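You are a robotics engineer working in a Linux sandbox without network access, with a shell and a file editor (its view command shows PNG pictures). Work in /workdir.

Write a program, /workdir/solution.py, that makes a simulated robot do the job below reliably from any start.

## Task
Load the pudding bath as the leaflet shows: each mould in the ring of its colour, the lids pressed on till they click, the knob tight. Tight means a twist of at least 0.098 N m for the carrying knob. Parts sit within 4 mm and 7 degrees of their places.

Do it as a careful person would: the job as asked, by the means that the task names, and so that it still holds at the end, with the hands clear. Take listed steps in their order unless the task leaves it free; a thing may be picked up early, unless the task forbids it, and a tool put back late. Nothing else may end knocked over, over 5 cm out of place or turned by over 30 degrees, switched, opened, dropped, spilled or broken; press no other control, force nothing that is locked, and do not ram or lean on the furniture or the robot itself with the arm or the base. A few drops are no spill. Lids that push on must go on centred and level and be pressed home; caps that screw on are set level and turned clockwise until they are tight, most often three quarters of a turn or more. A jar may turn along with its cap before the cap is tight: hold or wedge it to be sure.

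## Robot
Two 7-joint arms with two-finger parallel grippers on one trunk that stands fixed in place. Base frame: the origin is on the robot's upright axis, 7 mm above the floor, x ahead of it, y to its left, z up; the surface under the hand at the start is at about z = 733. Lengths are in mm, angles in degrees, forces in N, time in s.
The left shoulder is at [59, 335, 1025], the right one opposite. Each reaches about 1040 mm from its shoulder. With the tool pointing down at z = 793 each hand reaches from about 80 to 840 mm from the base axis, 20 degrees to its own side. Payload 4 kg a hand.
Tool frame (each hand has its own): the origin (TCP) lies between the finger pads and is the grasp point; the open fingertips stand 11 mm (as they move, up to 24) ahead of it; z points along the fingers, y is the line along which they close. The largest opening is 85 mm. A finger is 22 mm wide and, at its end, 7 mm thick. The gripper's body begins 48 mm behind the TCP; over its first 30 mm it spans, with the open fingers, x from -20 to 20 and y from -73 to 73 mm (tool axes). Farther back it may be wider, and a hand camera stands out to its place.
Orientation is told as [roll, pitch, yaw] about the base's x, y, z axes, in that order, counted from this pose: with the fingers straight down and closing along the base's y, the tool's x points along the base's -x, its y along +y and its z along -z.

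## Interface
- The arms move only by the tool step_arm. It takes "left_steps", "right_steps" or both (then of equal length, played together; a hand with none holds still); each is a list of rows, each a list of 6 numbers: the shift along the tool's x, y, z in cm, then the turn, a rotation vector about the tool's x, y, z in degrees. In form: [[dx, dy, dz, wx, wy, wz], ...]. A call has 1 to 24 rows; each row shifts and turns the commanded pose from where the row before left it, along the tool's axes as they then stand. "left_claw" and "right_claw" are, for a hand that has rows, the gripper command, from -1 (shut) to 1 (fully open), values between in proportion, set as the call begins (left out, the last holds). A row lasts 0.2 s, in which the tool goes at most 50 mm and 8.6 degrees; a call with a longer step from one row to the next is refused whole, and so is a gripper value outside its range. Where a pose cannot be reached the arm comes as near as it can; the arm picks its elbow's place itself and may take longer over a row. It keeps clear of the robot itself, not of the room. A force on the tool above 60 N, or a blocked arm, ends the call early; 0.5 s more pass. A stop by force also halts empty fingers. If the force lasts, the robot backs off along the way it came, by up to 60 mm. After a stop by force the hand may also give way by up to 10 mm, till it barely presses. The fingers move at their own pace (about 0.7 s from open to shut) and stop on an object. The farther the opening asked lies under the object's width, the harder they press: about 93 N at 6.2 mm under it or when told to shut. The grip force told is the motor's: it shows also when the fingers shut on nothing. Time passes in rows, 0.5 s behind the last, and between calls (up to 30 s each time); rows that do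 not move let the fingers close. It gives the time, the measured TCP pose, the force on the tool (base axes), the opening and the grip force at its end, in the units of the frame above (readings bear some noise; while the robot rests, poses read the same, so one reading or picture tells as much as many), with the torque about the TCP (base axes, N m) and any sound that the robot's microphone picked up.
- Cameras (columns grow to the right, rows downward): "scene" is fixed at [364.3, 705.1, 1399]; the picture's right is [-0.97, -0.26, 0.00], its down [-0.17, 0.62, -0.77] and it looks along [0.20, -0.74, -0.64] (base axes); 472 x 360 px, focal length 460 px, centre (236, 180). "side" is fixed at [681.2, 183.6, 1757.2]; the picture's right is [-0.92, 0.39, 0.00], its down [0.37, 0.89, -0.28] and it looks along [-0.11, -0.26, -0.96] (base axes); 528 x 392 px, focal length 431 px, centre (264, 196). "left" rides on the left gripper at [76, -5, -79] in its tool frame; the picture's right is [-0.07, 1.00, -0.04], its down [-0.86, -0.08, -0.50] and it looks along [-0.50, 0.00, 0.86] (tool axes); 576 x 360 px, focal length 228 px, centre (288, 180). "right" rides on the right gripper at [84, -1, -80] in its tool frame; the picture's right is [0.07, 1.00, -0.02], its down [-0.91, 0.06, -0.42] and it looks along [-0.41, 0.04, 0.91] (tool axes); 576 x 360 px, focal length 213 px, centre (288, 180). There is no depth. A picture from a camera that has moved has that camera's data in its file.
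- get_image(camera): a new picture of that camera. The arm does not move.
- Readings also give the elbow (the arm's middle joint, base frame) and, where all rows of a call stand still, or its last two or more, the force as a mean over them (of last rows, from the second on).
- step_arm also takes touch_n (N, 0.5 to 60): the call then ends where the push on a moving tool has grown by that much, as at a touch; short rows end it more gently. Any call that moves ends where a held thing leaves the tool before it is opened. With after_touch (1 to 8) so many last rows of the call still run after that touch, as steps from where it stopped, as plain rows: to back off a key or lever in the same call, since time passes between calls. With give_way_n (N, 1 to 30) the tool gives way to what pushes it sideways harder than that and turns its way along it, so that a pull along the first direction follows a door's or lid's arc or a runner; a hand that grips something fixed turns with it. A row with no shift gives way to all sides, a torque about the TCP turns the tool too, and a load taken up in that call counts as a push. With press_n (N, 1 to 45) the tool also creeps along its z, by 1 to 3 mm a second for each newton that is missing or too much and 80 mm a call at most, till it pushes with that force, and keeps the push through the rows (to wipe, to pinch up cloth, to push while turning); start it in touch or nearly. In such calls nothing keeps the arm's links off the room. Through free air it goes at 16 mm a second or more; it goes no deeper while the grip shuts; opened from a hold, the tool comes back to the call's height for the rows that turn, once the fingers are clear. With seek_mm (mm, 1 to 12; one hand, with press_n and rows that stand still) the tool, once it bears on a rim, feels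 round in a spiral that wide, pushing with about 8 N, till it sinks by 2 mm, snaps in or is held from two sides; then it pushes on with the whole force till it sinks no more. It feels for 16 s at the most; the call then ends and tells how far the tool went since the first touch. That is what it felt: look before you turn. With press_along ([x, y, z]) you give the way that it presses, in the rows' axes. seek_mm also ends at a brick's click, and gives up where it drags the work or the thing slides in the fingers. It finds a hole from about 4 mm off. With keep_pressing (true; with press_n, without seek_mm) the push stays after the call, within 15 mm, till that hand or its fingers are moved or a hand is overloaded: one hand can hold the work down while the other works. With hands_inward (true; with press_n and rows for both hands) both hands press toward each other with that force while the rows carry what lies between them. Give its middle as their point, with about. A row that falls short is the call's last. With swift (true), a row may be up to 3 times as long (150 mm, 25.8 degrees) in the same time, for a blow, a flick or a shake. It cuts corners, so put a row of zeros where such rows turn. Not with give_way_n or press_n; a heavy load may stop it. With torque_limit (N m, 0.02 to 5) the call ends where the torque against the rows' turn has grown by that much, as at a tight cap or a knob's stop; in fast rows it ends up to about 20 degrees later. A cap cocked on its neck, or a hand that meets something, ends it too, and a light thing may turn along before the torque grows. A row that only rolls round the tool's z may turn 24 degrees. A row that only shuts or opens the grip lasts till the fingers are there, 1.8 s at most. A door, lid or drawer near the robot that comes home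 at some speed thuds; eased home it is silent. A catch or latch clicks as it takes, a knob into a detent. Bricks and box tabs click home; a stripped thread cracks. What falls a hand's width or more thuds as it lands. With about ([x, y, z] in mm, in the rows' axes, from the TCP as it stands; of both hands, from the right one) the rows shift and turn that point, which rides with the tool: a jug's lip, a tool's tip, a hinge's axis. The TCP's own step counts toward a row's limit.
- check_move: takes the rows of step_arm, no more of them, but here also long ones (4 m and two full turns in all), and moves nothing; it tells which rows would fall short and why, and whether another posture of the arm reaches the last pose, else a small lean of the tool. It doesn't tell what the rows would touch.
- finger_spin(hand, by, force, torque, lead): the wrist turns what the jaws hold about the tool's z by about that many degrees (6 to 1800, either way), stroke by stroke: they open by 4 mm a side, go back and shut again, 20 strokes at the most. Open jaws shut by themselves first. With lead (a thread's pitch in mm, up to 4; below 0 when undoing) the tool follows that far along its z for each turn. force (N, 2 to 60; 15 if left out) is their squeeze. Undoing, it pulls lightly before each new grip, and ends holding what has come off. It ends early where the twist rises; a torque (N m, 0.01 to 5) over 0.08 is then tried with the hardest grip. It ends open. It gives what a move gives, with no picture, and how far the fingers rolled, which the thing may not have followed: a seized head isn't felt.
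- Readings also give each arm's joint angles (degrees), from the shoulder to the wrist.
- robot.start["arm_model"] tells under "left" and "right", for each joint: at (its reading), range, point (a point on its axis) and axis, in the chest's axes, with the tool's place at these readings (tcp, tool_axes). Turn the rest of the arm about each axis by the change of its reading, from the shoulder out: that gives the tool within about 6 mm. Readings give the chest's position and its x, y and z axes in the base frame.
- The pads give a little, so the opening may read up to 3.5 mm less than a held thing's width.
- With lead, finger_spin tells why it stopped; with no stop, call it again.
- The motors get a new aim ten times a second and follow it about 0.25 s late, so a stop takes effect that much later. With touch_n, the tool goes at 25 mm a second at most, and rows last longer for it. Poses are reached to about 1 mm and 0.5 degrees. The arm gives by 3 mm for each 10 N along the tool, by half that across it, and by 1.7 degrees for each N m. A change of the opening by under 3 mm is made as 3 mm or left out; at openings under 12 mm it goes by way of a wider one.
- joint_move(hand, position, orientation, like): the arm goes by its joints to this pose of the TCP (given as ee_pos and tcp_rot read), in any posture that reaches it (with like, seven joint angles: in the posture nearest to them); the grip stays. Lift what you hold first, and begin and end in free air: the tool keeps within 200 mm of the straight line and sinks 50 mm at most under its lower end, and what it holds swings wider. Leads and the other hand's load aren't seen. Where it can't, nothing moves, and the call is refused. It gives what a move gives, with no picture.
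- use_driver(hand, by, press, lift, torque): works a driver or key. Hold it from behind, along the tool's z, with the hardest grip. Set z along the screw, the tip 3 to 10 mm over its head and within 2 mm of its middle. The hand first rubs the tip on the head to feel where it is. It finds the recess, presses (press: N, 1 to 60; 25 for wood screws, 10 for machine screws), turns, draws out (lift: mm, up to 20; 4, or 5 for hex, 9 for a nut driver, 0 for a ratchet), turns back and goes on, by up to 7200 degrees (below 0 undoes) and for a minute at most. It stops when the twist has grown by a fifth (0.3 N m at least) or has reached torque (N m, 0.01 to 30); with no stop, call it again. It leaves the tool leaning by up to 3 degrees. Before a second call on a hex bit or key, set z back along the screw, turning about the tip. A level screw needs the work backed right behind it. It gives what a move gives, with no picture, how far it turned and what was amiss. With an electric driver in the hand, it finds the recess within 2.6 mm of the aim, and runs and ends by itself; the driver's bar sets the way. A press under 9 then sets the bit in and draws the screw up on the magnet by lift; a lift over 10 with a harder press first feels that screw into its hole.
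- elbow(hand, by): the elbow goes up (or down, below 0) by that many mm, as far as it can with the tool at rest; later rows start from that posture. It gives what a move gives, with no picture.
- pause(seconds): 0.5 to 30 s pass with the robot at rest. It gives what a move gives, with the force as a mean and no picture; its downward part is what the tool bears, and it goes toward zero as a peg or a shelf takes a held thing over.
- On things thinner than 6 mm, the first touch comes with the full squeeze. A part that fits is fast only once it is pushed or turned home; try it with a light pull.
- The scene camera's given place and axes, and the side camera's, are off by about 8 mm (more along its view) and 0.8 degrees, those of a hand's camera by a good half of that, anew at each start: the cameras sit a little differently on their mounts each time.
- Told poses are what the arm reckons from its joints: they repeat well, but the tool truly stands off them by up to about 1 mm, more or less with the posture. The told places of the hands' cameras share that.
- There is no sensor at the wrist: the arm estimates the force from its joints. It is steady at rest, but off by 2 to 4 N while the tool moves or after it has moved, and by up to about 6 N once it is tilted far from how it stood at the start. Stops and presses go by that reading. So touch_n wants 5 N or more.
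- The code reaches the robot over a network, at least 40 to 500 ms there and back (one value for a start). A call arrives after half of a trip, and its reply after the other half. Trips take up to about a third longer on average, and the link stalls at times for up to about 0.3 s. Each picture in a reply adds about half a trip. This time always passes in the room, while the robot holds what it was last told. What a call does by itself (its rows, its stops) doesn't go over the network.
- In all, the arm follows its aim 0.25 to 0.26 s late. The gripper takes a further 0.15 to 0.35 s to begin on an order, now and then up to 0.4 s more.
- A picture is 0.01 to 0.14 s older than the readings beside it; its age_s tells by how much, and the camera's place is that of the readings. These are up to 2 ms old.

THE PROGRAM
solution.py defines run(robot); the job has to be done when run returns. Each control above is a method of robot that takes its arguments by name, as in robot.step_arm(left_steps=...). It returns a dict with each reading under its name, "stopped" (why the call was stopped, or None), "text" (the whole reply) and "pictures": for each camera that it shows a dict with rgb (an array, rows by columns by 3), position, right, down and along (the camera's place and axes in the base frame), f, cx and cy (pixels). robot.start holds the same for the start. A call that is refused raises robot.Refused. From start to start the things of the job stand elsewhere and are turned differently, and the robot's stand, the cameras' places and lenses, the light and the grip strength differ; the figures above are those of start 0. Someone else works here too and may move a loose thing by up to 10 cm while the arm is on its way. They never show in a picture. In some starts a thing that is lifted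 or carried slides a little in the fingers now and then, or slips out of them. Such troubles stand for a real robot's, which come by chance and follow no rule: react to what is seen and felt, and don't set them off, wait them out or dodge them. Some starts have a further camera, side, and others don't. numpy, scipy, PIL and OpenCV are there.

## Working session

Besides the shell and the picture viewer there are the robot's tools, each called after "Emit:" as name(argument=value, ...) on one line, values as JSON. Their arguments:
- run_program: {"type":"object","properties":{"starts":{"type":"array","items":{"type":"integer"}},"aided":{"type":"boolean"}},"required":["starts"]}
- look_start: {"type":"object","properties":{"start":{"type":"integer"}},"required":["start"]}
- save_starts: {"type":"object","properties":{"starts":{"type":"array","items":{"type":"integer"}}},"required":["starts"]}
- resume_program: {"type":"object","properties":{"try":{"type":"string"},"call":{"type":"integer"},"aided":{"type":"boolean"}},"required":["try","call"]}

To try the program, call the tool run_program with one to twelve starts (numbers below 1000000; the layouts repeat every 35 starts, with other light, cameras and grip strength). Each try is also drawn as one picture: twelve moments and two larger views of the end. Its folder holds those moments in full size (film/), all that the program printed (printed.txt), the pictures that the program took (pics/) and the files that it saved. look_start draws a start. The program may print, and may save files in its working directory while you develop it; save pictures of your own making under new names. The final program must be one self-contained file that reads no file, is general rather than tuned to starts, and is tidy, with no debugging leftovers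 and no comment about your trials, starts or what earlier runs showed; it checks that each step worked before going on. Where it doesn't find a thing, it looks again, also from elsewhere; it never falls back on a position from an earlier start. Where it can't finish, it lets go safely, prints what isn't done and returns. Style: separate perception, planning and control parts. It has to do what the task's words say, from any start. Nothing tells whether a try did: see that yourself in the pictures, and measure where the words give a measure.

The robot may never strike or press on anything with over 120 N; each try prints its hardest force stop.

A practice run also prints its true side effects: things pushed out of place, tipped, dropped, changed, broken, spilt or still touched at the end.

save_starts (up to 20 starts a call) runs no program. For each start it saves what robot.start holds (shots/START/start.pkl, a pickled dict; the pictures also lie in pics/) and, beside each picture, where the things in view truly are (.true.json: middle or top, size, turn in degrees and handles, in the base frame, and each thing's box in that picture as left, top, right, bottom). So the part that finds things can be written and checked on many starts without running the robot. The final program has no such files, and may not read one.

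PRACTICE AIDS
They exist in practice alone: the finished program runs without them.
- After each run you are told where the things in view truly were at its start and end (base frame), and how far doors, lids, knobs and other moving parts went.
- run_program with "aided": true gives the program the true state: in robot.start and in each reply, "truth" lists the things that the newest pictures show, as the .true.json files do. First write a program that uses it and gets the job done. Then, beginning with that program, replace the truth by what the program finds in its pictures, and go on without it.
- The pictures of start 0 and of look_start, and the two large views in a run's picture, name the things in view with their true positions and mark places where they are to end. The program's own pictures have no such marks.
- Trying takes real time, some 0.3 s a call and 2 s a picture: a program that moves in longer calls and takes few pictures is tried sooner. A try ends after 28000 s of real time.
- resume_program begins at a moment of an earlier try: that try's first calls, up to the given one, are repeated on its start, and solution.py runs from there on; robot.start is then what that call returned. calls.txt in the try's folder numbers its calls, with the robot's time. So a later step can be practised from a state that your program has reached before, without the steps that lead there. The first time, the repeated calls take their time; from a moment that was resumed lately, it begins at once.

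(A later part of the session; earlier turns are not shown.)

```bash
cd /workdir/dev; cat p1_common.py p3_planning.py
```

```text
"""Load the pudding bath: rack into the pan, moulds into their rings, lids on, knob tight.

Lengths are in mm and angles in degrees, in the robot's base frame. The parts of this file:
  model       the shapes of the kit and of the hand
  perception  finds and measures the things in the pictures of the hand cameras
  planning    chooses hands, grasps, viewpoints and ways
  control     moves the arms and reads what they feel and hear
  job         the leaflet's steps, each of them checked
"""
import itertools
from collections import Counter
from dataclasses import dataclass, field, replace
from functools import partial
from typing import NamedTuple

import cv2
import numpy as np
from scipy.optimize import least_squares
from scipy.spatial.transform import Rotation

# ======================================================================================
# Model
# ======================================================================================

SIDE = {"left": 1, "right": -1}
UP = np.array([0.0, 0.0, 1.0])
USUAL_TABLE = 740.0
BENCH = ((260.0, -600.0), (1020.0, 520.0))  # corners of the area in which things are sought
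BENCH_MIDDLE = (560.0, -80.0)

# The kit at its nominal size. All parts are larger or smaller by one factor, which is measured.
RING_AT = {"red": -118.7, "yellow": -50.3, "green": 50.3, "blue": 118.7}
RING_RADIUS = 30.4
PLATE_TOP = 26.8
POST_RADIUS, POST_TOP, STUD_TOP = 8.0, 86.0, 97.6
PAN_FLOOR, PAN_TOP = 6.0, 40.0
MOULD_RADIUS, MOULD_TOP, MOULD_SEAT = 26.0, 50.0, 7.0
LID_RADIUS, LID_DECK, STEM_RADIUS, LID_TOP, LID_SEAT = 29.5, 9.0, 8.0, 26.0, 43.5
KNOB_RADIUS, KNOB_COLLAR, KNOB_TOP = 15.5, 8.0, 27.7
THREAD_LENGTH, THREAD_PITCH = 8.0, 1.25

# Round parts as stacks of cones: (bottom, top, radius at the bottom, radius at the top).
CONES = {
    "pan": [],
    "rack": [(PLATE_TOP, POST_TOP, POST_RADIUS, POST_RADIUS), (POST_TOP, STUD_TOP, 4.0, 4.0)],
    "mould": [(0.0, MOULD_TOP, 20.0, MOULD_RADIUS)],
    "lid": [(0.0, LID_DECK, LID_RADIUS, LID_RADIUS), (LID_DECK, LID_TOP, STEM_RADIUS, STEM_RADIUS)],
    "knob": [(KNOB_COLLAR, KNOB_TOP, KNOB_RADIUS, KNOB_RADIUS), (0.0, KNOB_COLLAR, 11.7, 11.7)],
}
# Long parts as boxes: (half length, half width, top).
BOXES = {"pan": [(162.5, 47.2, PAN_TOP), (177.0, 26.0, PAN_TOP)], "rack": [(152.0, 36.3, PLATE_TOP)]}


class Trouble(Exception):
    """A step did not go as it should."""


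def wrap(angle):
    return (angle + 180.0) % 360.0 - 180.0


def toward(angle):
    """The level unit vector (or vectors) at that bearing."""
    angle = np.radians(angle)
    return np.stack([np.cos(angle), np.sin(angle), np.zeros_like(angle)], axis=-1)


def bearing(vector):
    return float(np.degrees(np.arctan2(vector[1], vector[0])))


def apart(a, b):
    """The distance between two points as seen from above."""
    return float(np.hypot(a[0] - b[0], a[1] - b[1]))


def turned(rotation_vector):
    return cv2.Rodrigues(np.radians(np.asarray(rotation_vector, float)))[0]


def circle(radius, z, count=72):
    return radius * toward(np.arange(count) * 360.0 / count) + z * UP


@dataclass(eq=False)
class Thing:
    """A part of the kit. Its foot is the middle of its underside; `on` is the part that bears it."""
    kind: str
    foot: np.ndarray
    scale: float
    axes: np.ndarray = field(default_factory=lambda: np.eye(3))
    colour: str = ""
    on: "Thing" = None
    astray: bool = False  # it has fallen, and is not known to stand upright on the table

    @property
    def name(self):
        return f"{self.colour} {self.kind}".strip()

    @property
    def yaw(self):
        return bearing(self.axes[:, 0])

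    @property
    def lean(self):
        return float(np.degrees(np.arccos(np.clip(self.axes[2, 2], -1, 1))))

    @property
    def middle(self):
        return self.at(max((top for _, top, _, _ in CONES[self.kind]), default=PAN_TOP) / 2 * UP)

    @property
    def bottom(self):
        middles, radii = self.discs()
        return float((middles[:, 2] - radii * np.sin(np.radians(self.lean))).min())

    @property
    def top(self):
        return max(top for _, top in columns(self.foot, self))

    def slant(self, heading):
        """How far its top leans away from that bearing."""
        return float(np.degrees(np.arctan2(-self.axes[:, 2] @ toward(heading), self.axes[2, 2])))

    def discs(self):
        """Its round solids cut into slices: their middles and radii."""
        slices = np.reshape([cut for z0, z1, r0, r1 in CONES[self.kind]
                             for cut in np.linspace((z0, r0), (z1, r1), int((z1 - z0) / 6) + 2)], (-1, 2))
        return self.at(slices[:, :1] * UP), slices[:, 1] * self.scale

    def at(self, points):
        """Where points given in the part's own nominal measures lie."""
        return self.foot + self.scale * np.asarray(points, float) @ self.axes.T

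    def moved(self, shift, turn=(0.0, 0.0, 0.0)):
        return replace(self, foot=self.foot + shift, axes=turned(turn) @ self.axes)

    def tipped(self, lean, way):
        """The part with its middle where it is and its top leaning toward that bearing."""
        tipped = replace(self, axes=turned(lean * toward(way + 90)))
        return tipped.moved(self.middle - tipped.middle)


def seated(part, base):
    """The part as it is to be set on its base, whichever way round is nearer."""
    height = {"rack": PAN_FLOOR, "mould": MOULD_SEAT, "lid": LID_SEAT, "knob": POST_TOP + THREAD_LENGTH}[part.kind]
    axes = turned(180 * np.round(wrap(part.yaw - base.yaw) / 180) * UP) @ base.axes
    return replace(part, foot=base.at([RING_AT.get(part.colour, 0.0), 0.0, height]), axes=axes, on=base)


def columns(points, thing):
    """For each solid of a thing: how far beside it the points lie, and the height of its top."""
    if thing.astray:
        for middle, radius in zip(*thing.discs()):
            yield np.linalg.norm((points - middle)[..., :2], axis=-1) - radius, middle[2] + radius * np.sin(np.radians(thing.lean))
        return
    x, y, _ = np.moveaxis((points - thing.foot) @ turned(thing.yaw * UP), -1, 0)
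    for _, top, *radii in CONES[thing.kind]:
        yield np.hypot(x, y) - max(radii) * thing.scale, thing.foot[2] + top * thing.scale
    for length, width, top in np.reshape(BOXES.get(thing.kind, []), (-1, 3)) * thing.scale:
        yield np.maximum(np.abs(x) - length, np.abs(y) - width), thing.foot[2] + top


def clearance(points, things):
    """The least distance from the points (the last axis but one) to any of the things."""
    least = np.full(points.shape[:-2], 100.0)
    for thing in things:
        for beside, top in columns(points, thing):
            over = points[..., 2] - top
            distance = np.where((beside > 0) & (over > 0), np.hypot(beside, over), np.maximum(beside, over))
            least = np.minimum(least, distance.min(axis=-1))
    return least


class Pose(NamedTuple):
    """A hand whose jaws close level. Its camera stands out toward the heading; the fingers lean that way by tilt."""
    tcp: np.ndarray
    heading: float
    tilt: float

    @property
    def axes(self):
        return turned(self.heading * UP) @ np.diag([1.0, -1.0, -1.0]) @ turned([0.0, self.tilt, 0.0])

    def shifted(self, shift):
        return self._replace(tcp=self.tcp + shift)

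    def at_height(self, z):
        return self.shifted((z - self.tcp[2]) * UP)

    def blend(self, other, share):
        return Pose(*(a + share * (b - a) for a, b in zip(self, other)))


def shoulder(hand):
    return np.array([59.0, 335.0 * SIDE[hand], 1024.5])


def outward(hand, point):
    """The bearing from the hand's shoulder to the point."""
    return bearing(np.asarray(point)[:2] - shoulder(hand)[:2])


def fingertip(gap):
    """How far the fingertips stand ahead of the TCP at this opening."""
    return 11.0 + 0.95 * (np.sqrt(57.15 ** 2 - (gap / 2 - 5.2) ** 2) - 43.3)


def finger_boxes(gap):
    """The fingers and their links as boxes in the tool frame, each as its spans in x, y and z."""
    tip, inner = fingertip(gap), gap / 2
    one_side = [(11, inner, inner + 8, tip - 20, tip),
                (11, inner, inner + 14, tip - 38, tip - 20),
                (15, inner, inner + 31, tip - 58, tip - 38),
                (20, 0, max(inner + 31, 60), -95, tip - 58)]
    return [((-x, x), (sign * y0, sign * y1), (z0, z1)) for x, y0, y1, z0, z1 in one_side for sign in (1, -1)]


# ======================================================================================
# Planning
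# ======================================================================================

UPPER_ARM, FOREARM, WRIST_BEHIND, ARM_REACH = 422.0, 314.5, 309.5, 722.0
HEADINGS = np.arange(-130.0, 131.0, 10.0)  # what the wrist allows, counted from straight away from the shoulder
TILTS = (0.0, 5.0, 10.0, 15.0, 20.0, 24.0, 28.0)
FAR_TILTS = (32.0, 36.0, 40.0, 45.0, 50.0)  # for parts that are out of reach otherwise
STEEP_TILTS = np.arange(-35.0, 56.0, 10.0)
CAMERA = np.array([80.0, 0.0, -80.0])  # in the tool frame
BODY_BOXES = [((-42, 42), (-42, 42), (-130, -66)), ((42, 102), (-22, 22), (-125, -62)), ((-62, -42), (-22, 22), (-130, -78)),
              ((-45, 45), (-45, 45), (-190, -160))]
CLUTTER_HEIGHT = 100.0
PASSING = 12.0  # the room left beside and over things in passing
NARROW = 14.0  # the opening of an idle hand


class Hold(NamedTuple):
    """How a kind of part is held, in nominal measures over its foot."""
    width: float
    height: float  # where the tool's axis crosses the part's
    lowest: float  # how far down the fingers reach
    squeeze: float  # how far under the width the jaws are driven
    margin: float  # how much wider the jaws are as they come down
    entry: float  # how deep it goes into or over its base


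HOLDS = {
    "rack": Hold(2 * POST_RADIUS, 60.0, 43.0, 20.0, 22.0, PAN_TOP - PAN_FLOOR),
    "mould": Hold(2 * MOULD_RADIUS - 0.5, MOULD_TOP - 2, MOULD_TOP - 16, 3.0, 16.0, PLATE_TOP - MOULD_SEAT),
    "lid": Hold(2 * STEM_RADIUS, 19.5, LID_DECK + 2.5, 20.0, 18.0, MOULD_TOP - LID_SEAT),
    "knob": Hold(2 * KNOB_RADIUS + 1, 19.0, KNOB_COLLAR, 6.0, 16.0, STUD_TOP - POST_TOP - THREAD_LENGTH),
}
# Parts that lie on their side or upside down are taken across their bodies: (width, height).
SIDE_HOLDS = {"mould": (49.5, 32.0), "lid": (2 * LID_RADIUS, LID_DECK / 2), "knob": (2 * KNOB_RADIUS + 1, 17.0)}


class Transfer(NamedTuple):
    hand: str
    tilt: float
    pick_heading: float
    place_heading: float
    cost: float


class Righting(NamedTuple):
    hand: str
    width: float
    pick: Pose
    place: Pose
    cost: float


def width_of(thing):
    return HOLDS[thing.kind].width * thing.scale


def pose_on(point, lowest, gap, heading, tilt):
    """The pose whose axis runs through the point and whose fingers reach down to the height `lowest`."""
    pose, lean = Pose(point, heading, tilt), np.radians(tilt)
    beyond = (point[2] - lowest - 11.0 * abs(np.sin(lean))) / np.cos(lean)
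    return pose.shifted(pose.axes[:, 2] * (beyond - fingertip(gap)))


def grasp_pose(thing, heading, tilt):
    hold = HOLDS[thing.kind]
    return pose_on(thing.at(hold.height * UP), thing.at(hold.lowest * UP)[2], width_of(thing), heading, tilt)


def poke_pose(point, heading, tilt):
    """The pose in which the shut fingers touch the point: with their flat ends or, tilted, with their lower edge."""
    pose = Pose(point, heading, tilt)
    return pose.shifted(-pose.axes @ [-10.5 if tilt else 0.0, 0.0, fingertip(0.0)])


def setting_pose(pose, load, goal, heading):
    """The pose that brings the load, as it lies in the hand at `pose`, upright to its goal."""
    upright = load.axes[:, 2] @ pose.axes
    if load.kind == "rack":
        heading += wrap(pose.heading + goal.yaw - load.yaw - heading)
    setting = Pose(goal.foot, heading, float(np.degrees(np.arctan2(upright[0], -upright[2]))))
    return setting.shifted(setting.axes @ ((pose.tcp - load.foot) @ pose.axes))


def wrist_of(hand, pose):
    """Where the wrist is, counted from the shoulder."""
    return pose.tcp - WRIST_BEHIND * pose.axes[:, 2] - shoulder(hand)


def reaches(hand, *poses):
    return all(np.linalg.norm(wrist_of(hand, pose)) < ARM_REACH for pose in poses)


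def bends_well(hand, pose):
    """Whether, with the elbow up, the wrist is bent downward, within its range and clear of trunk and shoulders."""
    wrist = wrist_of(hand, pose)
    span, out = np.linalg.norm(wrist), toward(bearing(wrist))
    if span > ARM_REACH or wrist[0] < 120 or any(apart(shoulder(hand) + wrist, shoulder(side)) < 270 for side in SIDE):
        return False
    slope = np.arcsin(wrist[2] / span) - np.arccos((span ** 2 + FOREARM ** 2 - UPPER_ARM ** 2) / (2 * span * FOREARM))
    forearm, under = np.cos(slope) * out + np.sin(slope) * UP, np.sin(slope) * out - np.cos(slope) * UP
    return pose.axes[:, 2] @ under > 0.15 and pose.axes[:, 2] @ forearm > -0.3


def drawn_in(hand, pose):
    """The pose, brought toward the shoulder until the arm reaches it."""
    while not reaches(hand, pose):
        pose = pose.shifted(-4.0 * toward(outward(hand, pose.tcp)))
    return pose


def hand_points(gap):
    """Points on the hand and its camera, in the tool frame."""
    def spread(low, high):
        return np.linspace(low, high, int(abs(high - low) / 9) + 2)

    return np.concatenate([np.stack(np.meshgrid(spread(*x), spread(*y), z), axis=-1).reshape(-1, 3)
                           for x, y, z in finger_boxes(gap) + BODY_BOXES])


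def underside(thing):
    """Points that cover a thing as seen from below."""
    if thing.kind == "rack":
        length, width, _ = BOXES["rack"][0]
        return thing.at([(x, y, 0) for x in np.linspace(-length, length, 25) for y in np.linspace(-width, width, 5)])
    return thing.at(np.concatenate([circle(max(r0, r1), z, 16) for z0, z1, r0, r1 in CONES[thing.kind] for z in (z0, z1)]))


def pose_costs(scene, hand, poses, gap, things, lift):
    """What speaks against each pose: things and clutter close by, a wound wrist, a setback. Infinite if it cannot be taken."""
    costs = np.full(len(poses), np.inf)
    able = [i for i, pose in enumerate(poses) if reaches(hand, pose, pose.shifted(lift * UP))]
    if able:
        shape = hand_points(gap)
        points = np.stack([poses[i].tcp + shape @ poses[i].axes.T for i in able])
        room = clearance(points, [thing for thing in things if apart(thing.foot, poses[0].tcp) < 300])
        over_clutter = np.maximum(10 - scene.clutter.distance_of(points).min(axis=1), 0)
        wound = np.array([abs(poses[i].heading - outward(hand, poses[i].tcp)) for i in able])
        costs[able] = np.where((room > 1.5) & (wound < 140),
                               (np.maximum(13 - room, 0) / 4) ** 2 + over_clutter / 15 + wound / 200, np.inf)
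    for failed in scene.setbacks[hand]:
        costs += [3.0 * (apart(pose.tcp, failed.tcp) < 20) * (1 + (apart(pose[1:], failed[1:]) < 35)) for pose in poses]
    return costs


def plan_transfer(scene, thing, goal):
    """The best way for one hand to take the thing and set it down as `goal` stands; None if there is none.

    A round part may be set down at any heading. How a rack is taken fixes how it is set down.
    """
    plans, others = [], scene.things(thing, thing.on, goal.on if thing.kind != "mould" else None)
    turn, keeps_turn = wrap(goal.yaw - thing.yaw), thing.kind == "rack"
    for hand, tilt in itertools.product(SIDE, TILTS + FAR_TILTS if thing.lean < 4 else STEEP_TILTS[2:]):
        picks = outward(hand, thing.foot) + HEADINGS
        picks += (bearing(thing.axes[:, 2]) - picks + 5) % 10 - 5
        pick_costs = pose_costs(scene, hand, [grasp_pose(thing, heading, tilt) for heading in picks],
                                width_of(thing) + HOLDS[thing.kind].margin, others, scene.table + 105 - thing.foot[2])
        tilts = tilt - np.array([thing.slant(heading) for heading in picks])
        steep = np.maximum(tilts - TILTS[-1], 0)
        pick_costs += (toward(picks + 90) @ thing.axes[:, 2] / 0.03) ** 2
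        pick_costs += np.where(np.abs(tilts - 24) < 36, np.abs(tilts) / 7 + steep, np.inf)
        if not np.isfinite(pick_costs).any():
            continue
        for places in (picks + turn, picks + turn - 360 * np.sign(turn)) if keeps_turn else (outward(hand, goal.foot) + HEADINGS,):
            poses = [grasp_pose(goal, *angles) for angles in zip(places, tilts)]
            place_costs = pose_costs(scene, hand, poses, width_of(thing) + 10, others, 60.0)
            place_costs += np.minimum(steep, 2) * [not bends_well(hand, pose) for pose in poses]
            costs = pick_costs[:, None] + place_costs + np.abs(picks[:, None] - places) / 300
            if keeps_turn:
                costs[~np.eye(len(picks), dtype=bool)] = np.inf
            i, j = np.unravel_index(costs.argmin(), costs.shape)
            stretch = (apart(shoulder(hand), thing.foot) + apart(shoulder(hand), goal.foot)) / 400
            plans.append(Transfer(hand, tilt, picks[i], places[j], costs[i, j] + stretch))
    return min((plan for plan in plans if np.isfinite(plan.cost)), key=lambda plan: plan.cost, default=None)


def first_transfer(scene, thing, goals):
    """The plan for the first of the goals to which the thing can be brought, and that goal."""
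    for goal in goals:
        plan = plan_transfer(scene, thing, goal)
        if plan:
            return plan, goal
    raise Trouble(f"no hand can move the {thing.name}")


def plan_reach(scene, thing, pose_for, gap):
    """The best hand and pose, out of pose_for(heading, tilt), for working on a thing where it stands."""
    options = []
    for hand, tilt in itertools.product(SIDE, TILTS):
        poses = [pose_for(heading, tilt) for heading in outward(hand, thing.foot) + HEADINGS]
        costs = pose_costs(scene, hand, poses, gap, scene.things(thing, thing.on), 20.0)
        options.append((costs.min() + tilt / 4 + apart(shoulder(hand), thing.foot) / 400, hand, poses[costs.argmin()]))
    cost, hand, pose = min(options, key=lambda option: option[0])
    if not np.isfinite(cost):
        raise Trouble(f"no hand can get at the {thing.name}")
    return hand, pose


def plan_strokes(knob):
    """The hand and tilt that turn the knob best, and the headings between which a stroke runs."""
    hand = min(SIDE, key=lambda hand: apart(shoulder(hand), knob.foot))
    middle = outward(hand, knob.foot)

    def half_stroke(tilt):
        return max(itertools.takewhile(lambda swing: reaches(hand, grasp_pose(knob, middle + swing, tilt)),
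                                       HEADINGS[HEADINGS >= 0]), default=0.0)

    tilt = max(TILTS, key=lambda tilt: half_stroke(tilt) - 2 * tilt)
    if half_stroke(tilt) < 20:
        raise Trouble("no hand can turn the knob")
    return hand, tilt, middle + half_stroke(tilt), middle - half_stroke(tilt)


def free_spots(scene, part):
    """The part as it would stand on free places that both hands reach, the nearest first."""
    spots = Grid(((400, -300), (640, 300)), 10.0).points.reshape(-1, 3) + scene.table * UP
    room = np.minimum(clearance(spots[:, None], scene.things(part)), scene.clutter.distance_of(spots))
    chosen = []
    for spot in spots[np.argsort(-room)][:np.sum(room > 55)]:
        if all(apart(spot, shoulder(hand)) < 680 for hand in SIDE) and all(apart(spot, other) > 70 for other in chosen):
            chosen.append(spot)
    return [replace(part, foot=spot, axes=np.eye(3), on=None) for spot in sorted(chosen, key=lambda spot: apart(spot, part.foot))]


def rightings(scene, part, by_body):
    """The ways to take a part that is astray, across its body or by its usual hold, and to set it on a free spot."""
    hold, others, plans = HOLDS[part.kind], scene.things(part), []
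    width, height = np.array(SIDE_HOLDS[part.kind] if by_body else hold[:2]) * part.scale
    askew = 31.0 if part.kind == "lid" else 56.0

    def across(point, heading, tilt):
        pose, lean = Pose(point, heading, tilt), np.radians(tilt)
        lowest = point[2] - 9.0 * np.cos(lean) - 11.0 * abs(np.sin(lean))
        return pose.shifted(pose.axes[:, 2] * (9.0 - fingertip(width)) + max(scene.table + 3 - lowest, 0) * UP)

    def pick_pose(heading, tilt):
        if by_body:
            return across(part.foot + height * part.axes[:, 2], heading, tilt)
        upright, pose = grasp_pose(replace(part, axes=np.eye(3)), heading, tilt - part.slant(heading)), Pose(part.foot, heading, tilt)
        return pose.shifted(pose.axes @ ((upright.tcp - part.foot) @ upright.axes))

    def rated(hand, poses, gap):
        poses = [pose for pose in poses if bends_well(hand, pose)]
        return poses, pose_costs(scene, hand, poses, gap, others, 60.0) + [(pose.tilt / 40 - 0.25) ** 2 for pose in poses]

    for hand in SIDE:
        headings = [heading for heading in outward(hand, part.foot) + HEADINGS[2:-2]
                    if abs(part.axes[:, 2] @ toward(heading + 90)) < (0.09 if part.lean > 30 else 0.2)]
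        picks, pick_costs = rated(hand, [pick_pose(heading, tilt) for heading in headings for tilt in STEEP_TILTS
                                         if by_body or abs(tilt - part.slant(heading)) < askew], width + 16)
        for spot in free_spots(scene, part)[:5] if picks else ():
            places, place_costs = rated(hand, [across(spot.foot + 25 * UP, heading, tilt) for tilt in STEEP_TILTS
                                               for heading in outward(hand, spot.foot) + HEADINGS[4:-4:3]], width + 10)
            for (pick, pick_cost), (place, place_cost) in itertools.product(zip(picks, pick_costs), zip(places, place_costs)):
                lean = abs(wrap(part.slant(pick.heading) + place.tilt - pick.tilt))
                cost = pick_cost + place_cost + lean / 4 + abs(place.heading - pick.heading) / 300
                plans.append(Righting(hand, width, pick, place, cost + apart(spot.foot, part.foot) / 400))
    return [plan for plan in plans if np.isfinite(plan.cost)]


def plan_righting(scene, part):
    """The best way to set a part that is astray as near upright as the wrist allows."""
    plans = (part.lean <= 60 and rightings(scene, part, by_body=False)) or rightings(scene, part, by_body=True)
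    if not plans:
        raise Trouble(f"no hand can get at the fallen {part.name}")
    return min(plans, key=lambda plan: plan.cost)


def passing_height(scene, way, points, load=None):
    """The lowest TCP height at which points that ride with the tool pass over everything along the way."""
    poses = [a.blend(b, share).at_height(0.0) for a, b in zip(way, way[1:])
             for share in np.linspace(0, 1, int(max(apart(a.tcp, b.tcp) / 12, apart(a[1:], b[1:]) / 6)) + 2)]
    swept = np.concatenate([pose.tcp + points @ pose.axes.T for pose in poses])
    ground = np.full(len(swept), scene.table + 1.3 * CLUTTER_HEIGHT)
    if scene.clutter:
        ground = scene.table + CLUTTER_HEIGHT * (scene.clutter.distance_of(swept) < PASSING)
    for thing in scene.things(load):
        for beside, top in columns(swept, thing):
            ground = np.where(beside < PASSING, np.maximum(ground, top), ground)
    return float((ground - swept[:, 2]).max() + PASSING)


def route(scene, hand, start, goal, gap, load=None):
    """Poses that lead from start to goal over whatever lies between. A rack is turned only over its goal."""
    points, way = hand_points(gap), [start, goal]
    if load:
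        points = np.concatenate([points, (underside(load) - start.tcp) @ start.axes])
        if load.kind == "rack" and abs(goal.heading - start.heading) > 40:
            way.insert(1, goal._replace(heading=start.heading))
    height = passing_height(scene, way, points, load)
    if not load:
        height = max(height, scene.table + 110)
    way = [pose.at_height(max(height, pose.tcp[2])) for pose in way]
    return [drawn_in(hand, a.blend(b, share)) for a, b in zip(way, way[1:]) for share in np.linspace(0, 1, 9)] + [goal]


def viewpoint(hand, target, heading, tilt, height, beyond):
    """The pose that holds the camera `height` over the target and `beyond` past it, or the nearest in reach."""
    pose = Pose(target + height * UP + beyond * toward(heading), heading, tilt)
    return drawn_in(hand, pose.shifted(-pose.axes @ CAMERA))


def close_viewpoint(scene, hand, target, heading, tilt, gap, hanging=0.0):
    """A low viewpoint nearly straight over the target, with room for a load that hangs so far under the fingers."""
    pose = viewpoint(hand, target, heading, tilt, 175.0, 30.0 - tilt - 3.5 * max(tilt - TILTS[-1], 0))
    under = circle(LID_RADIUS + 5, fingertip(gap) + hanging, 16)
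    height = passing_height(scene, [pose, pose], np.concatenate([hand_points(gap), under]))
    return drawn_in(hand, pose.at_height(max(pose.tcp[2], height)))


def survey_viewpoints(hand, table, round_number):
    """High viewpoints over this hand's half of the bench; they differ from round to round."""
    shift = 20.0 * toward(120.0 * round_number + 90) * bool(round_number)
    stations = [(480, 160, 10), (420, 40, 20), (540, 160, 20), (600, 100, 28),
                (660, 160, 28), (720, 160, 28), (720, 280, 28), (480, 220, 0)]
    return [viewpoint(hand, [x, y * SIDE[hand] - 30.0, table] + shift, 0.0, tilt, 350.0, 0.0) for x, y, tilt in stations]


def kept_clear(scene, hand, pose):
    """The pose, raised until the empty hand is clear of the things."""
    while clearance(pose.tcp + hand_points(NARROW) @ pose.axes.T, scene.things()) < PASSING:
        pose = drawn_in(hand, pose.shifted(4.0 * UP))
    return pose


def inspection_viewpoints(scene, hand, point):
    """Viewpoints that show a point from four sides."""
    middle, far = outward(hand, point), apart(shoulder(hand), point) > 560
    stations = [(-120, 22, 200, -10), (0, 28, 210, -85), (120, 22, 200, -10), (0, 0, 215, 80)] if far else [
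        (-120, 0, 200, 30), (0, 0, 220, 15), (120, 0, 200, 30), (0, 0, 200, 100)]
    return [kept_clear(scene, hand, viewpoint(hand, point + aside * toward(middle + 90), middle, *rest))
            for aside, *rest in stations]


def calibration_viewpoints(hand, rack, heading):
    """Viewpoints from all round the rack, beginning at the end that is nearer to the present heading."""
    middle = outward(hand, rack.foot)
    stations = [(0, -130, 0, 215, 70), (0, -65, 14, 230, 30), (-150, 0, 28, 300, -40), (0, 0, 28, 220, 0),
                (150, 0, 28, 300, -40), (0, 65, 14, 230, 30), (0, 130, 0, 215, 70)]
    poses = [viewpoint(hand, rack.at(PLATE_TOP * UP) + aside * toward(middle + 90), middle + swing, *rest)
             for aside, swing, *rest in stations]
    return poses if heading < middle else poses[::-1]


def overview(hand, thing):
    """The viewpoint that shows the whole of the pan or the rack from above."""
    return viewpoint(hand, thing.at(PAN_TOP * UP), thing.yaw % 180 - 90, 26.0, 240.0, 0.0)


def rest_poses(hand, table, clear_of=None):
    """Where an idle hand may wait, well away from that pose of the other hand."""
    poses = [Pose(np.array([400.0, aside * SIDE[hand], table + 250.0]), 0.0, 0.0) for aside in (400.0, 520.0)]
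    return poses[1:] if clear_of and apart(clear_of.tcp, poses[0].tcp) < 220 else poses
```

```bash
cd /workdir/dev; cat p4_control.py
```

```text
# ======================================================================================
# Control
# ======================================================================================

STILL = [0.0] * 6
ROW_SHIFT, ROW_TURN, CALL_ROWS = 42.0, 8.0, 20
EASY_POSTURE = [0.0, 20.0, 0.0, 110.0, 0.0, 50.0, 0.0]
TOUCH = 6.0


class Link:
    """The robot's calls; keeps the newest readings and all the sounds heard."""

    def __init__(self, robot):
        self.robot, self.readings, self.sounds = robot, dict(robot.start), []

    def call(self, name, **arguments):
        try:
            reply = getattr(self.robot, name)(**arguments)
        except self.robot.Refused as refusal:
            raise Trouble(f"the robot refused a call ({refusal})") from refusal
        self.readings.update(reply)
        self.sounds += [line for line in reply["text"].splitlines() if line.startswith("heard")]
        return reply

    def clicks(self):
        return sum("snap" in sound or "click" in sound for sound in self.sounds)


class Arm:
    """One arm with its gripper."""

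    def __init__(self, link, hand):
        self.link, self.hand = link, hand
        self._heading = outward(hand, self.tcp) - SIDE[hand] * self._reading("joint angles")[6]

    def _reading(self, name):
        return np.array(self.link.readings[f"{self.hand}_{name}"], float)

    @property
    def tcp(self):
        return self._reading("ee_pos")

    @property
    def axes(self):
        return Rotation.from_euler("xyz", self._reading("tcp_rot"), degrees=True).as_matrix() @ np.diag([-1.0, 1.0, -1.0])

    @property
    def pose(self):
        """The present pose, with the heading counted on through all the turns that the wrist has made."""
        camera_side = self.axes[:, 0]
        heading = self._heading + wrap(bearing(camera_side) - self._heading)
        return Pose(self.tcp, heading, float(np.degrees(np.arcsin(camera_side[2]))))

    @property
    def contortion(self):
        """How far the shoulder or the wrist has swung toward its other side, where it has little room left."""
        return float(np.abs(self._reading("joint angles")[[0, 4]]).max())

    @property
    def gap(self):
        return float(np.clip(self._reading("finger_gap"), 0.0, 85.0))

    @property
    def force(self):
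        return self._reading("ft_force")

    @property
    def twist(self):
        """The torque on the tool about the upright axis; it grows against a clockwise turn."""
        return float(self._reading("moment")[2])

    def grips(self, width):
        """Whether the fingers press on something about that wide."""
        return self._reading("grasp_force") > 3.0 and -4.5 < self.gap - width < 3.0

    def picture(self):
        return self.link.call("get_image", camera=self.hand)["pictures"][self.hand]

    def _send(self, rows, gap=None, **options):
        """Plays the rows. Returns whether they were cut short. A torque limit holds over all the calls that they take."""
        if gap is not None:
            options[f"{self.hand}_claw"] = float(np.clip(gap / 42.5 - 1, -1, 1))
        most_twist = self.twist + options.get("torque_limit", np.inf)
        for part in np.array_split(np.array(rows, float), -(-len(rows) // CALL_ROWS)):
            stopped = self.link.call("step_arm", **{f"{self.hand}_steps": part.tolist()}, **options)["stopped"]
            self._heading = self.pose.heading
            if stopped or self.twist > most_twist:
                return True
        return False

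    def untwist(self):
        """Takes an easy posture with the tool where it is."""
        self.link.call("joint_move", hand=self.hand, position=self.tcp.tolist(),
                       orientation=self._reading("tcp_rot").tolist(), like=EASY_POSTURE)

    def follow(self, poses, gap=None, pace=1.0, **options):
        """Goes through the poses, easing in and out. Returns whether it was stopped on the way."""
        way = [self.pose, *poses]
        spans = [max(np.linalg.norm(b.tcp - a.tcp) / ROW_SHIFT, np.hypot(b.heading - a.heading, b.tilt - a.tilt) / ROW_TURN)
                 for a, b in zip(way, way[1:])]
        marks = np.cumsum([0.0, *spans]) / pace + 1e-6 * np.arange(len(way))
        speeds = [1.0] if marks[-1] < 0.3 else [0.5, *[1.0] * int(marks[-1]), 0.5]
        tcp, axes, rows = self.tcp, self.axes, []
        for place in np.interp(np.cumsum(speeds) / sum(speeds) * marks[-1], marks, np.arange(len(way))):
            leg = min(int(place), len(way) - 2)
            pose = way[leg].blend(way[leg + 1], place - leg)
            turn = Rotation.from_matrix(axes.T @ pose.axes).as_rotvec(degrees=True)
            turn *= min(1.0, 8.5 / (np.linalg.norm(turn) + 1e-9))
            rows.append([*(pose.tcp - tcp) @ axes / 10, *turn])
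            tcp, axes = pose.tcp, axes @ turned(turn)
        return self._send(rows + [STILL], gap, **options)

    def shift(self, shift, turn=0.0):
        """One short step from the commanded pose, along the base's axes and about the upright one."""
        return self._send([[*np.asarray(shift) @ self.axes / 10, *turn * UP @ self.axes], STILL, STILL])

    def set_gap(self, gap):
        self._send([STILL, STILL], gap)

    def descend(self, tcp, stages):
        """Feels its way down, taking out its error at each of these heights over tcp. Returns whether it met something.

        A touch counts once it is felt twice running, as the joints' friction can feign one.
        """
        return any(all(self.follow([self.pose._replace(tcp=tcp + height * UP)], pace=0.08, touch_n=TOUCH) for _ in range(2))
                   for height in stages)

    def feel_for_hole(self):
        """Touches down on places round the present one until the tool sinks deeper; else it comes back."""
        first = self.tcp
        for shift in (*circle(2.2, 0.0, 6), 0.0):
            self.descend(first + shift, (1.5, -8))
            if self.tcp[2] < first[2] - 2:
                return

    def press(self, most, lowest, done):
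        """Pushes straight down, harder step by step, then lets up.

        It ends one step after done(), at the force `most`, or where the tool has sunk to the height `lowest`.
        """
        rest, gone = self.force, np.zeros(3)
        for _ in range(24):
            home, sideways = done(), (self.force - rest) * [1, 1, 0]
            step = np.clip(0.2 * sideways, -1.0, 1.0) - 3.0 * UP
            gone += step
            if self.shift(step):
                return
            if home or (self.force - rest)[2] > most or self.tcp[2] < lowest:
                break
        for _ in range(2):
            self.shift(-gone / 2)


class Hand(Arm):
    """An arm with its camera and its load, moving about the scene."""

    def __init__(self, link, hand, scene):
        super().__init__(link, hand)
        self.scene, self.eye, self.other = scene, Eye(), None
        self.load = self._width = self._lie = self._source = None

    def _send(self, rows, gap=None, **options):
        stopped = super()._send(rows, gap, **options)
        if self.load:
            load, (foot, axes) = self.load, self._lie
            load.foot, load.axes = self.tcp + self.axes @ foot, self.axes @ axes
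            if not self.grips(self._width):
                self.load = None
                self.scene.lose(load)
                raise Trouble(f"the {load.name} slipped out of the fingers")
        return stopped

    def _note_lie(self, seen):
        self._lie = (seen.foot - self.tcp) @ self.axes, self.axes.T @ seen.axes
        self.scene.move(self.load, replace(seen, on=self))

    def _travel(self, pose, gap):
        way = route(self.scene, self.hand, self.pose, pose, self.gap if gap is None else gap, self.load)
        if self.follow(way, gap, pace=0.6 if self.load else 1.0) or np.linalg.norm(self.tcp - pose.tcp) > 12:
            self.scene.setbacks[self.hand].append(pose)
            raise Trouble(f"the {self.hand} hand was stopped on its way")

    def park(self, clear_of=None):
        rests = rest_poses(self.hand, self.scene.table, clear_of)
        if all(apart(self.tcp, rest.tcp) > 20 for rest in rests):
            self._travel(rests[0], NARROW)
        if self.contortion > 70:
            self.untwist()

    def go(self, pose, gap=None):
        self.other.park(clear_of=pose)
        if self.contortion > 110 and not self.load:
            self.park()
        self._travel(pose, gap)

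    def look(self, pose=None):
        """A view from that pose, or from where the hand is."""
        if pose:
            self.go(pose, None if self.load else NARROW)
        picture = self.picture()
        return View(self.eye, picture, self.tcp, self.axes, self.gap)

    def look_down_on(self, point, heading, tilt):
        hanging = HOLDS[self.load.kind].lowest * self.load.scale if self.load else 0.0
        return self.look(close_viewpoint(self.scene, self.hand, point, heading, tilt, self.gap, hanging))

    def hover(self, part, heading, tilt):
        """Opens the fingers over the part, clear of anything that may have been put next to it."""
        pose, gap = grasp_pose(part, heading, tilt), width_of(part) + HOLDS[part.kind].margin
        self.go(pose.at_height(max(part.top, self.scene.table + MOULD_TOP * part.scale) + 14 + fingertip(gap)), gap)

    def poke(self, pose, stages):
        """Brings the shut fingers down toward the pose by these stages. Returns how far over it they stop."""
        self.go(pose.shifted((stages[0] + 6) * UP), 0.0)
        self.descend(pose.tcp, stages)
        return self.tcp[2] - pose.tcp[2]

    def close_on(self, part, pose, width):
        """Comes down round the part from over it and shuts the fingers on it."""
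        if self.descend(pose.tcp, (self.tcp[2] - pose.tcp[2] - 8, 6, 0)):
            self.shift(2.5 * UP)
            if self.tcp[2] > pose.tcp[2] + 5:
                self.scene.setbacks[self.hand].append(pose)
                raise Trouble(f"the fingers met something over the {part.name}")
        self.set_gap(width - HOLDS[part.kind].squeeze)
        if not self.grips(width):
            self.set_gap(width + 10)
            self.scene.setbacks[self.hand].append(pose)
            raise Trouble(f"the fingers did not get hold of the {part.name}")

    def take(self, part, pose, width):
        self.close_on(part, pose, width)
        self.load, self._width, self._source = part, width, self.pose
        across = self.axes[:, 1]
        squared = part.moved(0.0, np.degrees(part.axes[:, 2] @ across) * np.cross(across, part.axes[:, 2]))
        self._note_lie(squared.moved(across * ((self.tcp - part.foot) @ across)))

    def watch_load(self):
        """Looks whether the load has slid in the fingers, and notes how it lies now."""
        load = self.load
        seen = measure_held(load, self.look(), self.axes) or load
        if load.kind in ("lid", "knob") and apart(seen.foot, load.foot) > 7:
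            raise Trouble(f"the {load.name} has turned in the fingers")
        if load.kind == "rack" or apart(seen.foot, load.foot) > 4 or seen.lean > 2.5:
            self._note_lie(seen)
        elif abs(seen.foot[2] - load.foot[2]) > 2.5:
            self._note_lie(load.moved((seen.foot - load.foot) * UP))

    def set_down(self, goal, heading):
        """Lowers the load to its goal until it bears. Returns how far over the goal it stopped."""
        over = (HOLDS[goal.kind].entry * goal.scale if goal.on else 0.0) + 6.0
        self.go(setting_pose(self.pose, self.load, goal, heading).shifted((over + 13) * UP))
        self.watch_load()
        self.follow([setting_pose(self.pose, self.load, goal, heading).shifted((over + 8) * UP)])
        if not self.descend(self.tcp + goal.foot - self.load.foot, (over + 3, over - 2, -16)):
            raise Trouble(f"the {goal.name} found nothing to rest on")
        if goal.on and goal.kind == "knob" and self.load.foot[2] > goal.foot[2] + 1.8:
            self.feel_for_hole()
        return self.load.foot[2] - goal.foot[2]

    def let_go(self, part):
        """Opens the fingers and lifts them clear of the part."""
        self.load = None
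        self.set_gap(self.gap + 10)
        self.follow([self.pose.at_height(part.top + 14 + fingertip(0.0))], pace=0.4)

    def leave(self, place):
        """Lets go of the load, which stands at that place."""
        part = self.load
        self.scene.move(part, place)
        self.let_go(part)

    def lay_down(self, pose):
        """Lowers the load toward that pose until it bears, and leaves it to settle as it will."""
        part = self.load
        self.go(pose.shifted(30 * UP))
        self.descend(pose.tcp, (15, -25))
        self.let_go(part)
        self.scene.lose(part)

    def free(self):
        """Puts back what the hand carries, or lets go of what it has hold of, and lifts the fingers clear."""
        if self.load:
            self.lay_down(self._source)
        elif self.grips(self.gap):
            self.set_gap(self.gap + NARROW)
        heights = np.arange(self.tcp[2] + 20, self.scene.table + 200, 20)
        if len(heights):
            self.follow([drawn_in(self.hand, self.pose.at_height(z)) for z in heights], pace=0.4)

    def swing(self, knob, heading, sink=0.0, **options):
        """Goes round the knob's axis to that heading, sinking by so much. Returns whether it was stopped."""
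        start = self.pose
        shares = np.linspace(0, 1, int(abs(heading - start.heading) / 15) + 2)[1:]
        return self.follow([grasp_pose(knob, start.heading + share * (heading - start.heading), start.tilt)
                            .shifted(-share * sink * UP) for share in shares], **options)

    def wind_back(self, knob, heading):
        self.set_gap(width_of(knob) + 10)
        self.swing(knob, heading)

    def wring(self, twist, most):
        """Grips hard, turns clockwise by single degrees (`most` at the most) until it feels that twist, and lets go.

        Returns how far the torque fell on letting go. That is free of the drift which it has while the arm moves.
        """
        rest = self.twist
        self.set_gap(0.0)
        for _ in range(most):
            self.shift(np.zeros(3), -1.0)
            if self.twist > rest + twist:
                break
        held = self.twist
        self.set_gap(self.gap + 10)
        return held - self.twist
```

```bash
cd /workdir/dev; cat p5_job.py
```

```text
# ======================================================================================
# Job
# ======================================================================================

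TRIES = 8
TIGHT = 0.19  # N m; the twist that has to be felt: well over what is asked, since the arm only estimates it
TURNING_TWIST = 0.23  # N m; the twist at which a turn is ended, too little to turn the pan
HARDEST_PRESS = 48.0
SQUARE = 2.0  # how far a ring may be off its place in the pan


class Job:
    """The leaflet's steps. Each one raises Trouble unless it has seen, felt or heard that it worked."""

    def __init__(self, robot):
        self.link, self.scene = Link(robot), Scene()
        self.hands = {name: Hand(self.link, name, self.scene) for name in SIDE}
        self.hands["left"].other, self.hands["right"].other = self.hands["right"], self.hands["left"]
        self.surveys = 0
        self.finished = set()  # the lids that have clicked, the knob once tight, the rack once square

    # ---- Looking

    def ready(self, name):
        """That hand, with its camera calibrated and the scene's heights as it sees them."""
        hand, scene = self.hands[name], self.scene
        if not hand.eye.calibrated:
            views = [hand.look(pose) for pose in calibration_viewpoints(name, scene.rack, hand.pose.heading)]
            rack = calibrate(hand.eye, scene.rack, views, scene.things(), sized=hand.other.eye.calibrated)
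            scene.level(hand.eye.table)
            scene.move(scene.rack, rack)
            scene.rack.scale = rack.scale
        scene.level(hand.eye.table)
        return hand

    def nearer_hand(self, thing):
        return self.ready(min(SIDE, key=lambda name: apart(shoulder(name), thing.foot)))

    def measure(self, thing, view):
        """Notes where the view shows the thing. Returns how far that is from where it was expected."""
        things = self.scene.things()
        seen = measure(thing, view, things)
        if seen is None:
            if not any(other.on is thing for other in things):
                self.scene.lose(thing)
            raise Trouble(f"the {thing.name} is not where it should be")
        off = apart(seen.foot, thing.foot)
        self.scene.move(thing, seen)
        return off

    def look_at_bath(self):
        """Measures the pan, and the rack if that is in it."""
        pan, rack = self.scene.pan, self.scene.rack
        hand = self.nearer_hand(rack)
        view = hand.look(overview(hand.hand, pan))
        self.measure(pan, view)
        if rack.on is pan:
            self.measure(rack, view)

    def find_bath(self, views):
        """Finds the empty rack and the pan. A rack that has been in the hand may lie askew, and hide the pan."""
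        scene, rack = self.scene, find_rack(views, self.scene.table)
        true_views = [view for view in views if view.eye.calibrated]
        if true_views:
            guesses = [replace(guess, scale=scene.scale) for guess in (rack, scene.rack) if guess]
            rack = next(filter(None, (fit_rack(guess, true_views, scene.table) for guess in guesses)), None)
        if rack is None:
            raise Trouble("the rack is not to be seen")
        scene.rack = rack
        if not true_views:
            self.nearer_hand(rack)
        if not scene.rack_on_rim:
            scene.pan = find_pan(views, scene.table, scene.scale) or scene.pan
        if scene.pan is None:
            raise Trouble("the pan is not to be seen")

    def inspect(self, part, point):
        """Looks for a missing part about that point, from several sides. Returns whether it is there."""
        scene = self.scene
        for _ in range(2):
            hand = self.ready(min(SIDE, key=lambda name: abs(apart(shoulder(name), point) - 580)))
            views = [hand.look(pose) for pose in inspection_viewpoints(scene, hand.hand, np.append(point[:2], scene.table + 30))]
            found = find_fallen(part.moved(point - part.middle), views, scene.table, scene.things(), Grid.about(point, 130.0), 0.62)
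            if not found:
                break
            if apart(found[0].middle, point) < 45:
                scene.regain(part, found[0])
                return True
            point = found[0].middle
        return False

    def survey(self):
        """Looks over the whole bench with both hands and finds what is on it."""
        scene = self.scene
        views = [hand.look(pose) for name, hand in self.hands.items()
                 for pose in survey_viewpoints(name, scene.table, self.surveys)]
        self.surveys += 1
        if not (scene.rack and scene.rack.on):
            self.find_bath(views)
        if not scene.rack_on_rim:
            self.look_at_bath()
        standing = find_loose(views, scene.table, scene.scale)
        scene.take_stock(standing)
        for part in list(scene.missing):
            guesses = find_fallen(part, views, scene.table, scene.things(), Grid(cell=3.0), 0.5)
            points = [guess.middle for guess in guesses if scene.clutter.distance_of(guess.middle) > 0]
            any(self.inspect(part, point) for point in [*points[:3], part.middle])
        scene.claim(standing)
        if not scene.missing:
            scene.clutter = Clutter(views, scene.table, scene.things())

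    # ---- Handling

    def approach(self, part, goals):
        """Brings the best hand over the part, following the part if it has been moved.

        Returns the plan for the first of the goals that can be reached, and that goal.
        """
        scene = self.scene
        for _ in range(TRIES):
            plan, goal = first_transfer(scene, part, goals)
            hand = self.ready(plan.hand)
            hand.hover(part, plan.pick_heading, plan.tilt)
            view, expected = hand.look(), part.foot
            if part.on or part is scene.rack:
                shifts = {part: self.measure(part, view)}
            else:
                shifts = scene.refresh(view, expected)
            if part not in shifts:
                shifts = scene.refresh(hand.look(viewpoint(plan.hand, expected, plan.pick_heading, 20.0, 280.0, 0.0)), expected)
                if part not in shifts:
                    scene.lose(part)
                    break
                if shifts[part] < 8:
                    hand.hover(part, plan.pick_heading, plan.tilt)
            if shifts[part] < 8 and max(shifts.values()) < 20:
                return plan, goal
        raise Trouble(f"the {part.name} is not where it was")

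    def pick(self, part, goals):
        """Takes the part for the first of the goals that can be reached. Returns the hand, its plan and that goal."""
        plan, goal = self.approach(part, goals)
        hand = self.hands[plan.hand]
        hand.take(part, grasp_pose(part, plan.pick_heading, plan.tilt), width_of(part))
        return hand, plan, goal

    def fetch(self, name, base):
        """Takes such a part with a hand that can set it on the base, by way of the table's middle if need be."""
        scene = self.scene
        if not scene.loose(name):
            raise Trouble(f"no {name} is to be seen")
        part = min(scene.loose(name), key=lambda part: apart(part.foot, base.foot))
        for _ in range(2):
            hand, plan, goal = self.pick(part, [seated(part, base), *free_spots(scene, part)])
            if goal.on:
                return hand, plan
            hand.set_down(goal, plan.place_heading)
            hand.leave(goal)
        raise Trouble(f"no hand can bring the {part.name} to its place")

    def bring(self, name, base, slack):
        """Fetches such a part and sets it on the base, where it may stop `slack` short of its seat."""
        scene = self.scene
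        hand, plan = self.fetch(name, base)
        part = hand.load

        def look_at_seat():
            seat = np.append(seated(part, base).foot[:2], scene.rack.at(MOULD_TOP * UP)[2])
            return hand.look_down_on(seat, plan.place_heading, plan.tilt)

        for _ in range(3):
            self.measure(base, look_at_seat())
            if hand.set_down(seated(part, base), plan.place_heading) < slack:
                break
        else:
            raise Trouble(f"the {part.name} does not go onto the {base.name}")
        hand.leave(seated(part, base))
        if not any(sits(part, look(), scene.things()) for look in (hand.look, look_at_seat)):
            scene.lose(part)
            raise Trouble(f"the {part.name} does not sit on the {base.name}")
        return part

    def lower_rack(self, hand, plan, goal):
        """Sets the rack in the hand into the pan. Where it does not go in, the pan is sought anew."""
        pan = goal.on
        for _ in range(3):
            if hand.set_down(goal, plan.place_heading) < 8:
                hand.leave(goal)
                return
            view = hand.look(overview(hand.hand, pan))
            view.blank_out(hand.load)
            self.measure(pan, view)
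            goal = seated(goal, pan)
        raise Trouble("the rack does not go into the pan")

    def stand_up(self, part):
        """Brings a part that is astray to stand on the table; one that lies upside down takes more than one turn."""
        for _ in range(3):
            plan = plan_righting(self.scene, part)
            hand = self.ready(plan.hand)
            hand.go(plan.pick.shifted(55 * UP), plan.width + 16)
            hand.take(part, plan.pick, plan.width)
            hand.lay_down(plan.place)
            if not self.inspect(part, part.middle):
                break
            if not part.astray:
                return
        raise Trouble(f"the {part.name} did not come to stand")

    def nudge(self, lid, shift):
        """Takes a closed mould by its lid and draws it, with its end of the rack, along that shift."""
        place = lid.moved(shift)
        name, pose = plan_reach(self.scene, lid, lambda *angles: grasp_pose(lid, *angles), width_of(lid) + HOLDS["lid"].margin)
        hand = self.ready(name)
        hand.hover(lid, pose.heading, pose.tilt)
        hand.take(lid, pose, width_of(lid))
        for _ in range(2):
            hand.follow([hand.pose.shifted((place.foot - lid.foot) * [1, 1, 0])])
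        hand.leave(place.moved(-shift))

    # ---- Steps

    def seat_rack(self):
        """Sets the rack into the pan, with the red ring on the left if a hand can turn it so."""
        scene, rack, pan = self.scene, self.scene.rack, self.scene.pan
        for _ in range(2):
            goals = [replace(seated(rack, pan), axes=turned((pan.yaw % 180 - turn) * UP)) for turn in (180, 0)]
            if rack.on and (rack.yaw < 0 or not plan_transfer(scene, rack, goals[0])):
                break
            self.lower_rack(*self.pick(rack, goals))
        for name in SIDE:
            self.ready(name)
        self.look_at_bath()

    def seat_mould(self, colour):
        self.bring(f"{colour} mould", self.scene.rack, 5.0)

    def close_mould(self, mould):
        """Lays a lid on the mould, where it centres itself, and presses it till it clicks."""
        scene, clicks = self.scene, self.link.clicks()

        def clicked():
            return self.link.clicks() > clicks

        lid = scene.borne(mould, "lid") or self.bring("lid", mould, 9.0)
        name, pose = plan_reach(scene, lid, lambda *angles: poke_pose(lid.at(LID_TOP * UP), *angles), 0.0)
        hand = self.ready(name)
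        for _ in range(2):
            hand.poke(pose, (8, 4.5))
            hand.press(HARDEST_PRESS, pose.tcp[2] - 8, clicked)
            hand.follow([pose.shifted(20 * UP)], pace=0.4)
            if clicked():
                self.finished.add(lid)
                return
        scene.lose(lid)
        raise Trouble(f"the lid of the {mould.name} did not click")

    def set_knob(self):
        """The slack is wide, since a knob that the thread has caught would lift the rack if it were tried again."""
        self.bring("knob", self.scene.rack, 9.0)

    def tighten_knob(self):
        """Runs the knob down stroke by stroke in a light grip, until it is felt to be tight three times in a firm one."""
        scene = self.scene
        knob = scene.borne(scene.rack, "knob")
        name, tilt, first, last = plan_strokes(knob)
        hand, width = self.ready(name), width_of(knob)
        seat, middle, sink = scene.rack.at(POST_TOP * UP)[2], (first + last) / 2, THREAD_PITCH / 360
        hand.hover(knob, middle, tilt)
        self.measure(knob, hand.look())
        hand.close_on(knob, grasp_pose(knob, middle, tilt), width)
        knob.foot = np.append(scene.pan.foot[:2], knob.foot[2])
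        tight, thread_left = False, knob.foot[2] - seat
        while not tight and thread_left > -THREAD_LENGTH:
            hand.wind_back(knob, first)
            hand.set_gap(width - 3)
            pace, limit = (0.7, 2 * TURNING_TWIST) if thread_left > 2.5 * THREAD_PITCH else (0.15, TURNING_TWIST)
            stopped = hand.swing(knob, last, sink * (first - last), pace=pace, torque_limit=limit)
            thread_left -= sink * max(first - hand.pose.heading, 20.0)
            knob.foot[2] = seat + max(thread_left, 0.0)
            if stopped or thread_left < 0:
                hand.wind_back(knob, middle + 15)
                tight = all(hand.wring(TURNING_TWIST, 12) > TIGHT for _ in range(3))
        hand.let_go(knob)
        pose = poke_pose(scene.rack.at((POST_TOP + KNOB_TOP) * UP), middle, tilt)
        proud = hand.poke(pose, (THREAD_LENGTH + 4, -4))
        hand.follow([pose.shifted(20 * UP)], pace=0.4)
        if not tight or proud > THREAD_LENGTH / 2:
            raise Trouble("the knob has not come down tight")
        self.finished.add(knob)

    def square_rack(self):
        """Checks the loaded bath, and draws the rack back to the pan's middle where the knob has turned it."""
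        scene, rack, pan = self.scene, self.scene.rack, self.scene.pan
        for _ in range(6):
            self.look_at_bath()
            ideal = seated(rack, pan)
            shifts = {colour: (ideal.at([x, 0, 0]) - rack.at([x, 0, 0])) * [1, 1, 0] for colour, x in RING_AT.items()}
            colour = max(shifts, key=lambda colour: np.linalg.norm(shifts[colour]))
            if np.linalg.norm(shifts[colour]) < SQUARE:
                self.finished.add(rack)
                return
            self.nudge(scene.borne(scene.borne(rack, f"{colour} mould"), "lid"), shifts[colour])
        raise Trouble("the rack is not square in the pan")

    # ---- The whole

    def steps_left(self):
        """The steps that are not done, in the leaflet's order, each as (words, action)."""
        scene, rack = self.scene, self.scene.rack
        moulds, knob = {colour: scene.borne(rack, f"{colour} mould") for colour in RING_AT}, scene.borne(rack, "knob")
        steps = [("rack into the pan", self.seat_rack, rack and rack.on),
                 *((f"{colour} mould into its ring", partial(self.seat_mould, colour), mould) for colour, mould in moulds.items()),
                 *((f"lid onto the {colour} mould", partial(self.close_mould, mould), scene.borne(mould, "lid") in self.finished)
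                   for colour, mould in moulds.items()),
                 ("knob onto the post", self.set_knob, knob),
                 ("knob tight", self.tighten_knob, knob in self.finished),
                 ("rack square in the pan", self.square_rack, rack in self.finished)]
        return [(words, action) for words, action, done in steps if not done]

    def get_bearings(self):
        """Frees the hands, looks round anew and stands up what has fallen."""
        for action, hand in itertools.product((Hand.free, Hand.park), self.hands.values()):
            action(hand)
        self.survey()
        for part in sorted(self.scene.loose(), key=lambda part: -part.top):
            if part.astray:
                self.stand_up(part)

    def withdraw(self):
        for action, hand in itertools.product((Hand.free, Hand.park), self.hands.values()):
            try:
                action(hand)
            except Trouble as trouble:
                print(f"Mishap: {trouble}.")

    def run(self):
        mishaps, in_doubt = Counter(), True
        while (steps := self.steps_left()) and mishaps[steps[0][0]] < TRIES:
            words, action = steps[0]
            try:
                (self.get_bearings if in_doubt else action)()
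                in_doubt = False
            except Trouble as trouble:
                print(f"Mishap: {trouble}.")
                mishaps[words] += 1
                in_doubt = True
        self.withdraw()
        steps = self.steps_left()
        print("Not done: " + "; ".join(words for words, _ in steps) + "." if steps else "The pudding bath is loaded.")


def run(robot):
    Job(robot).run()
```

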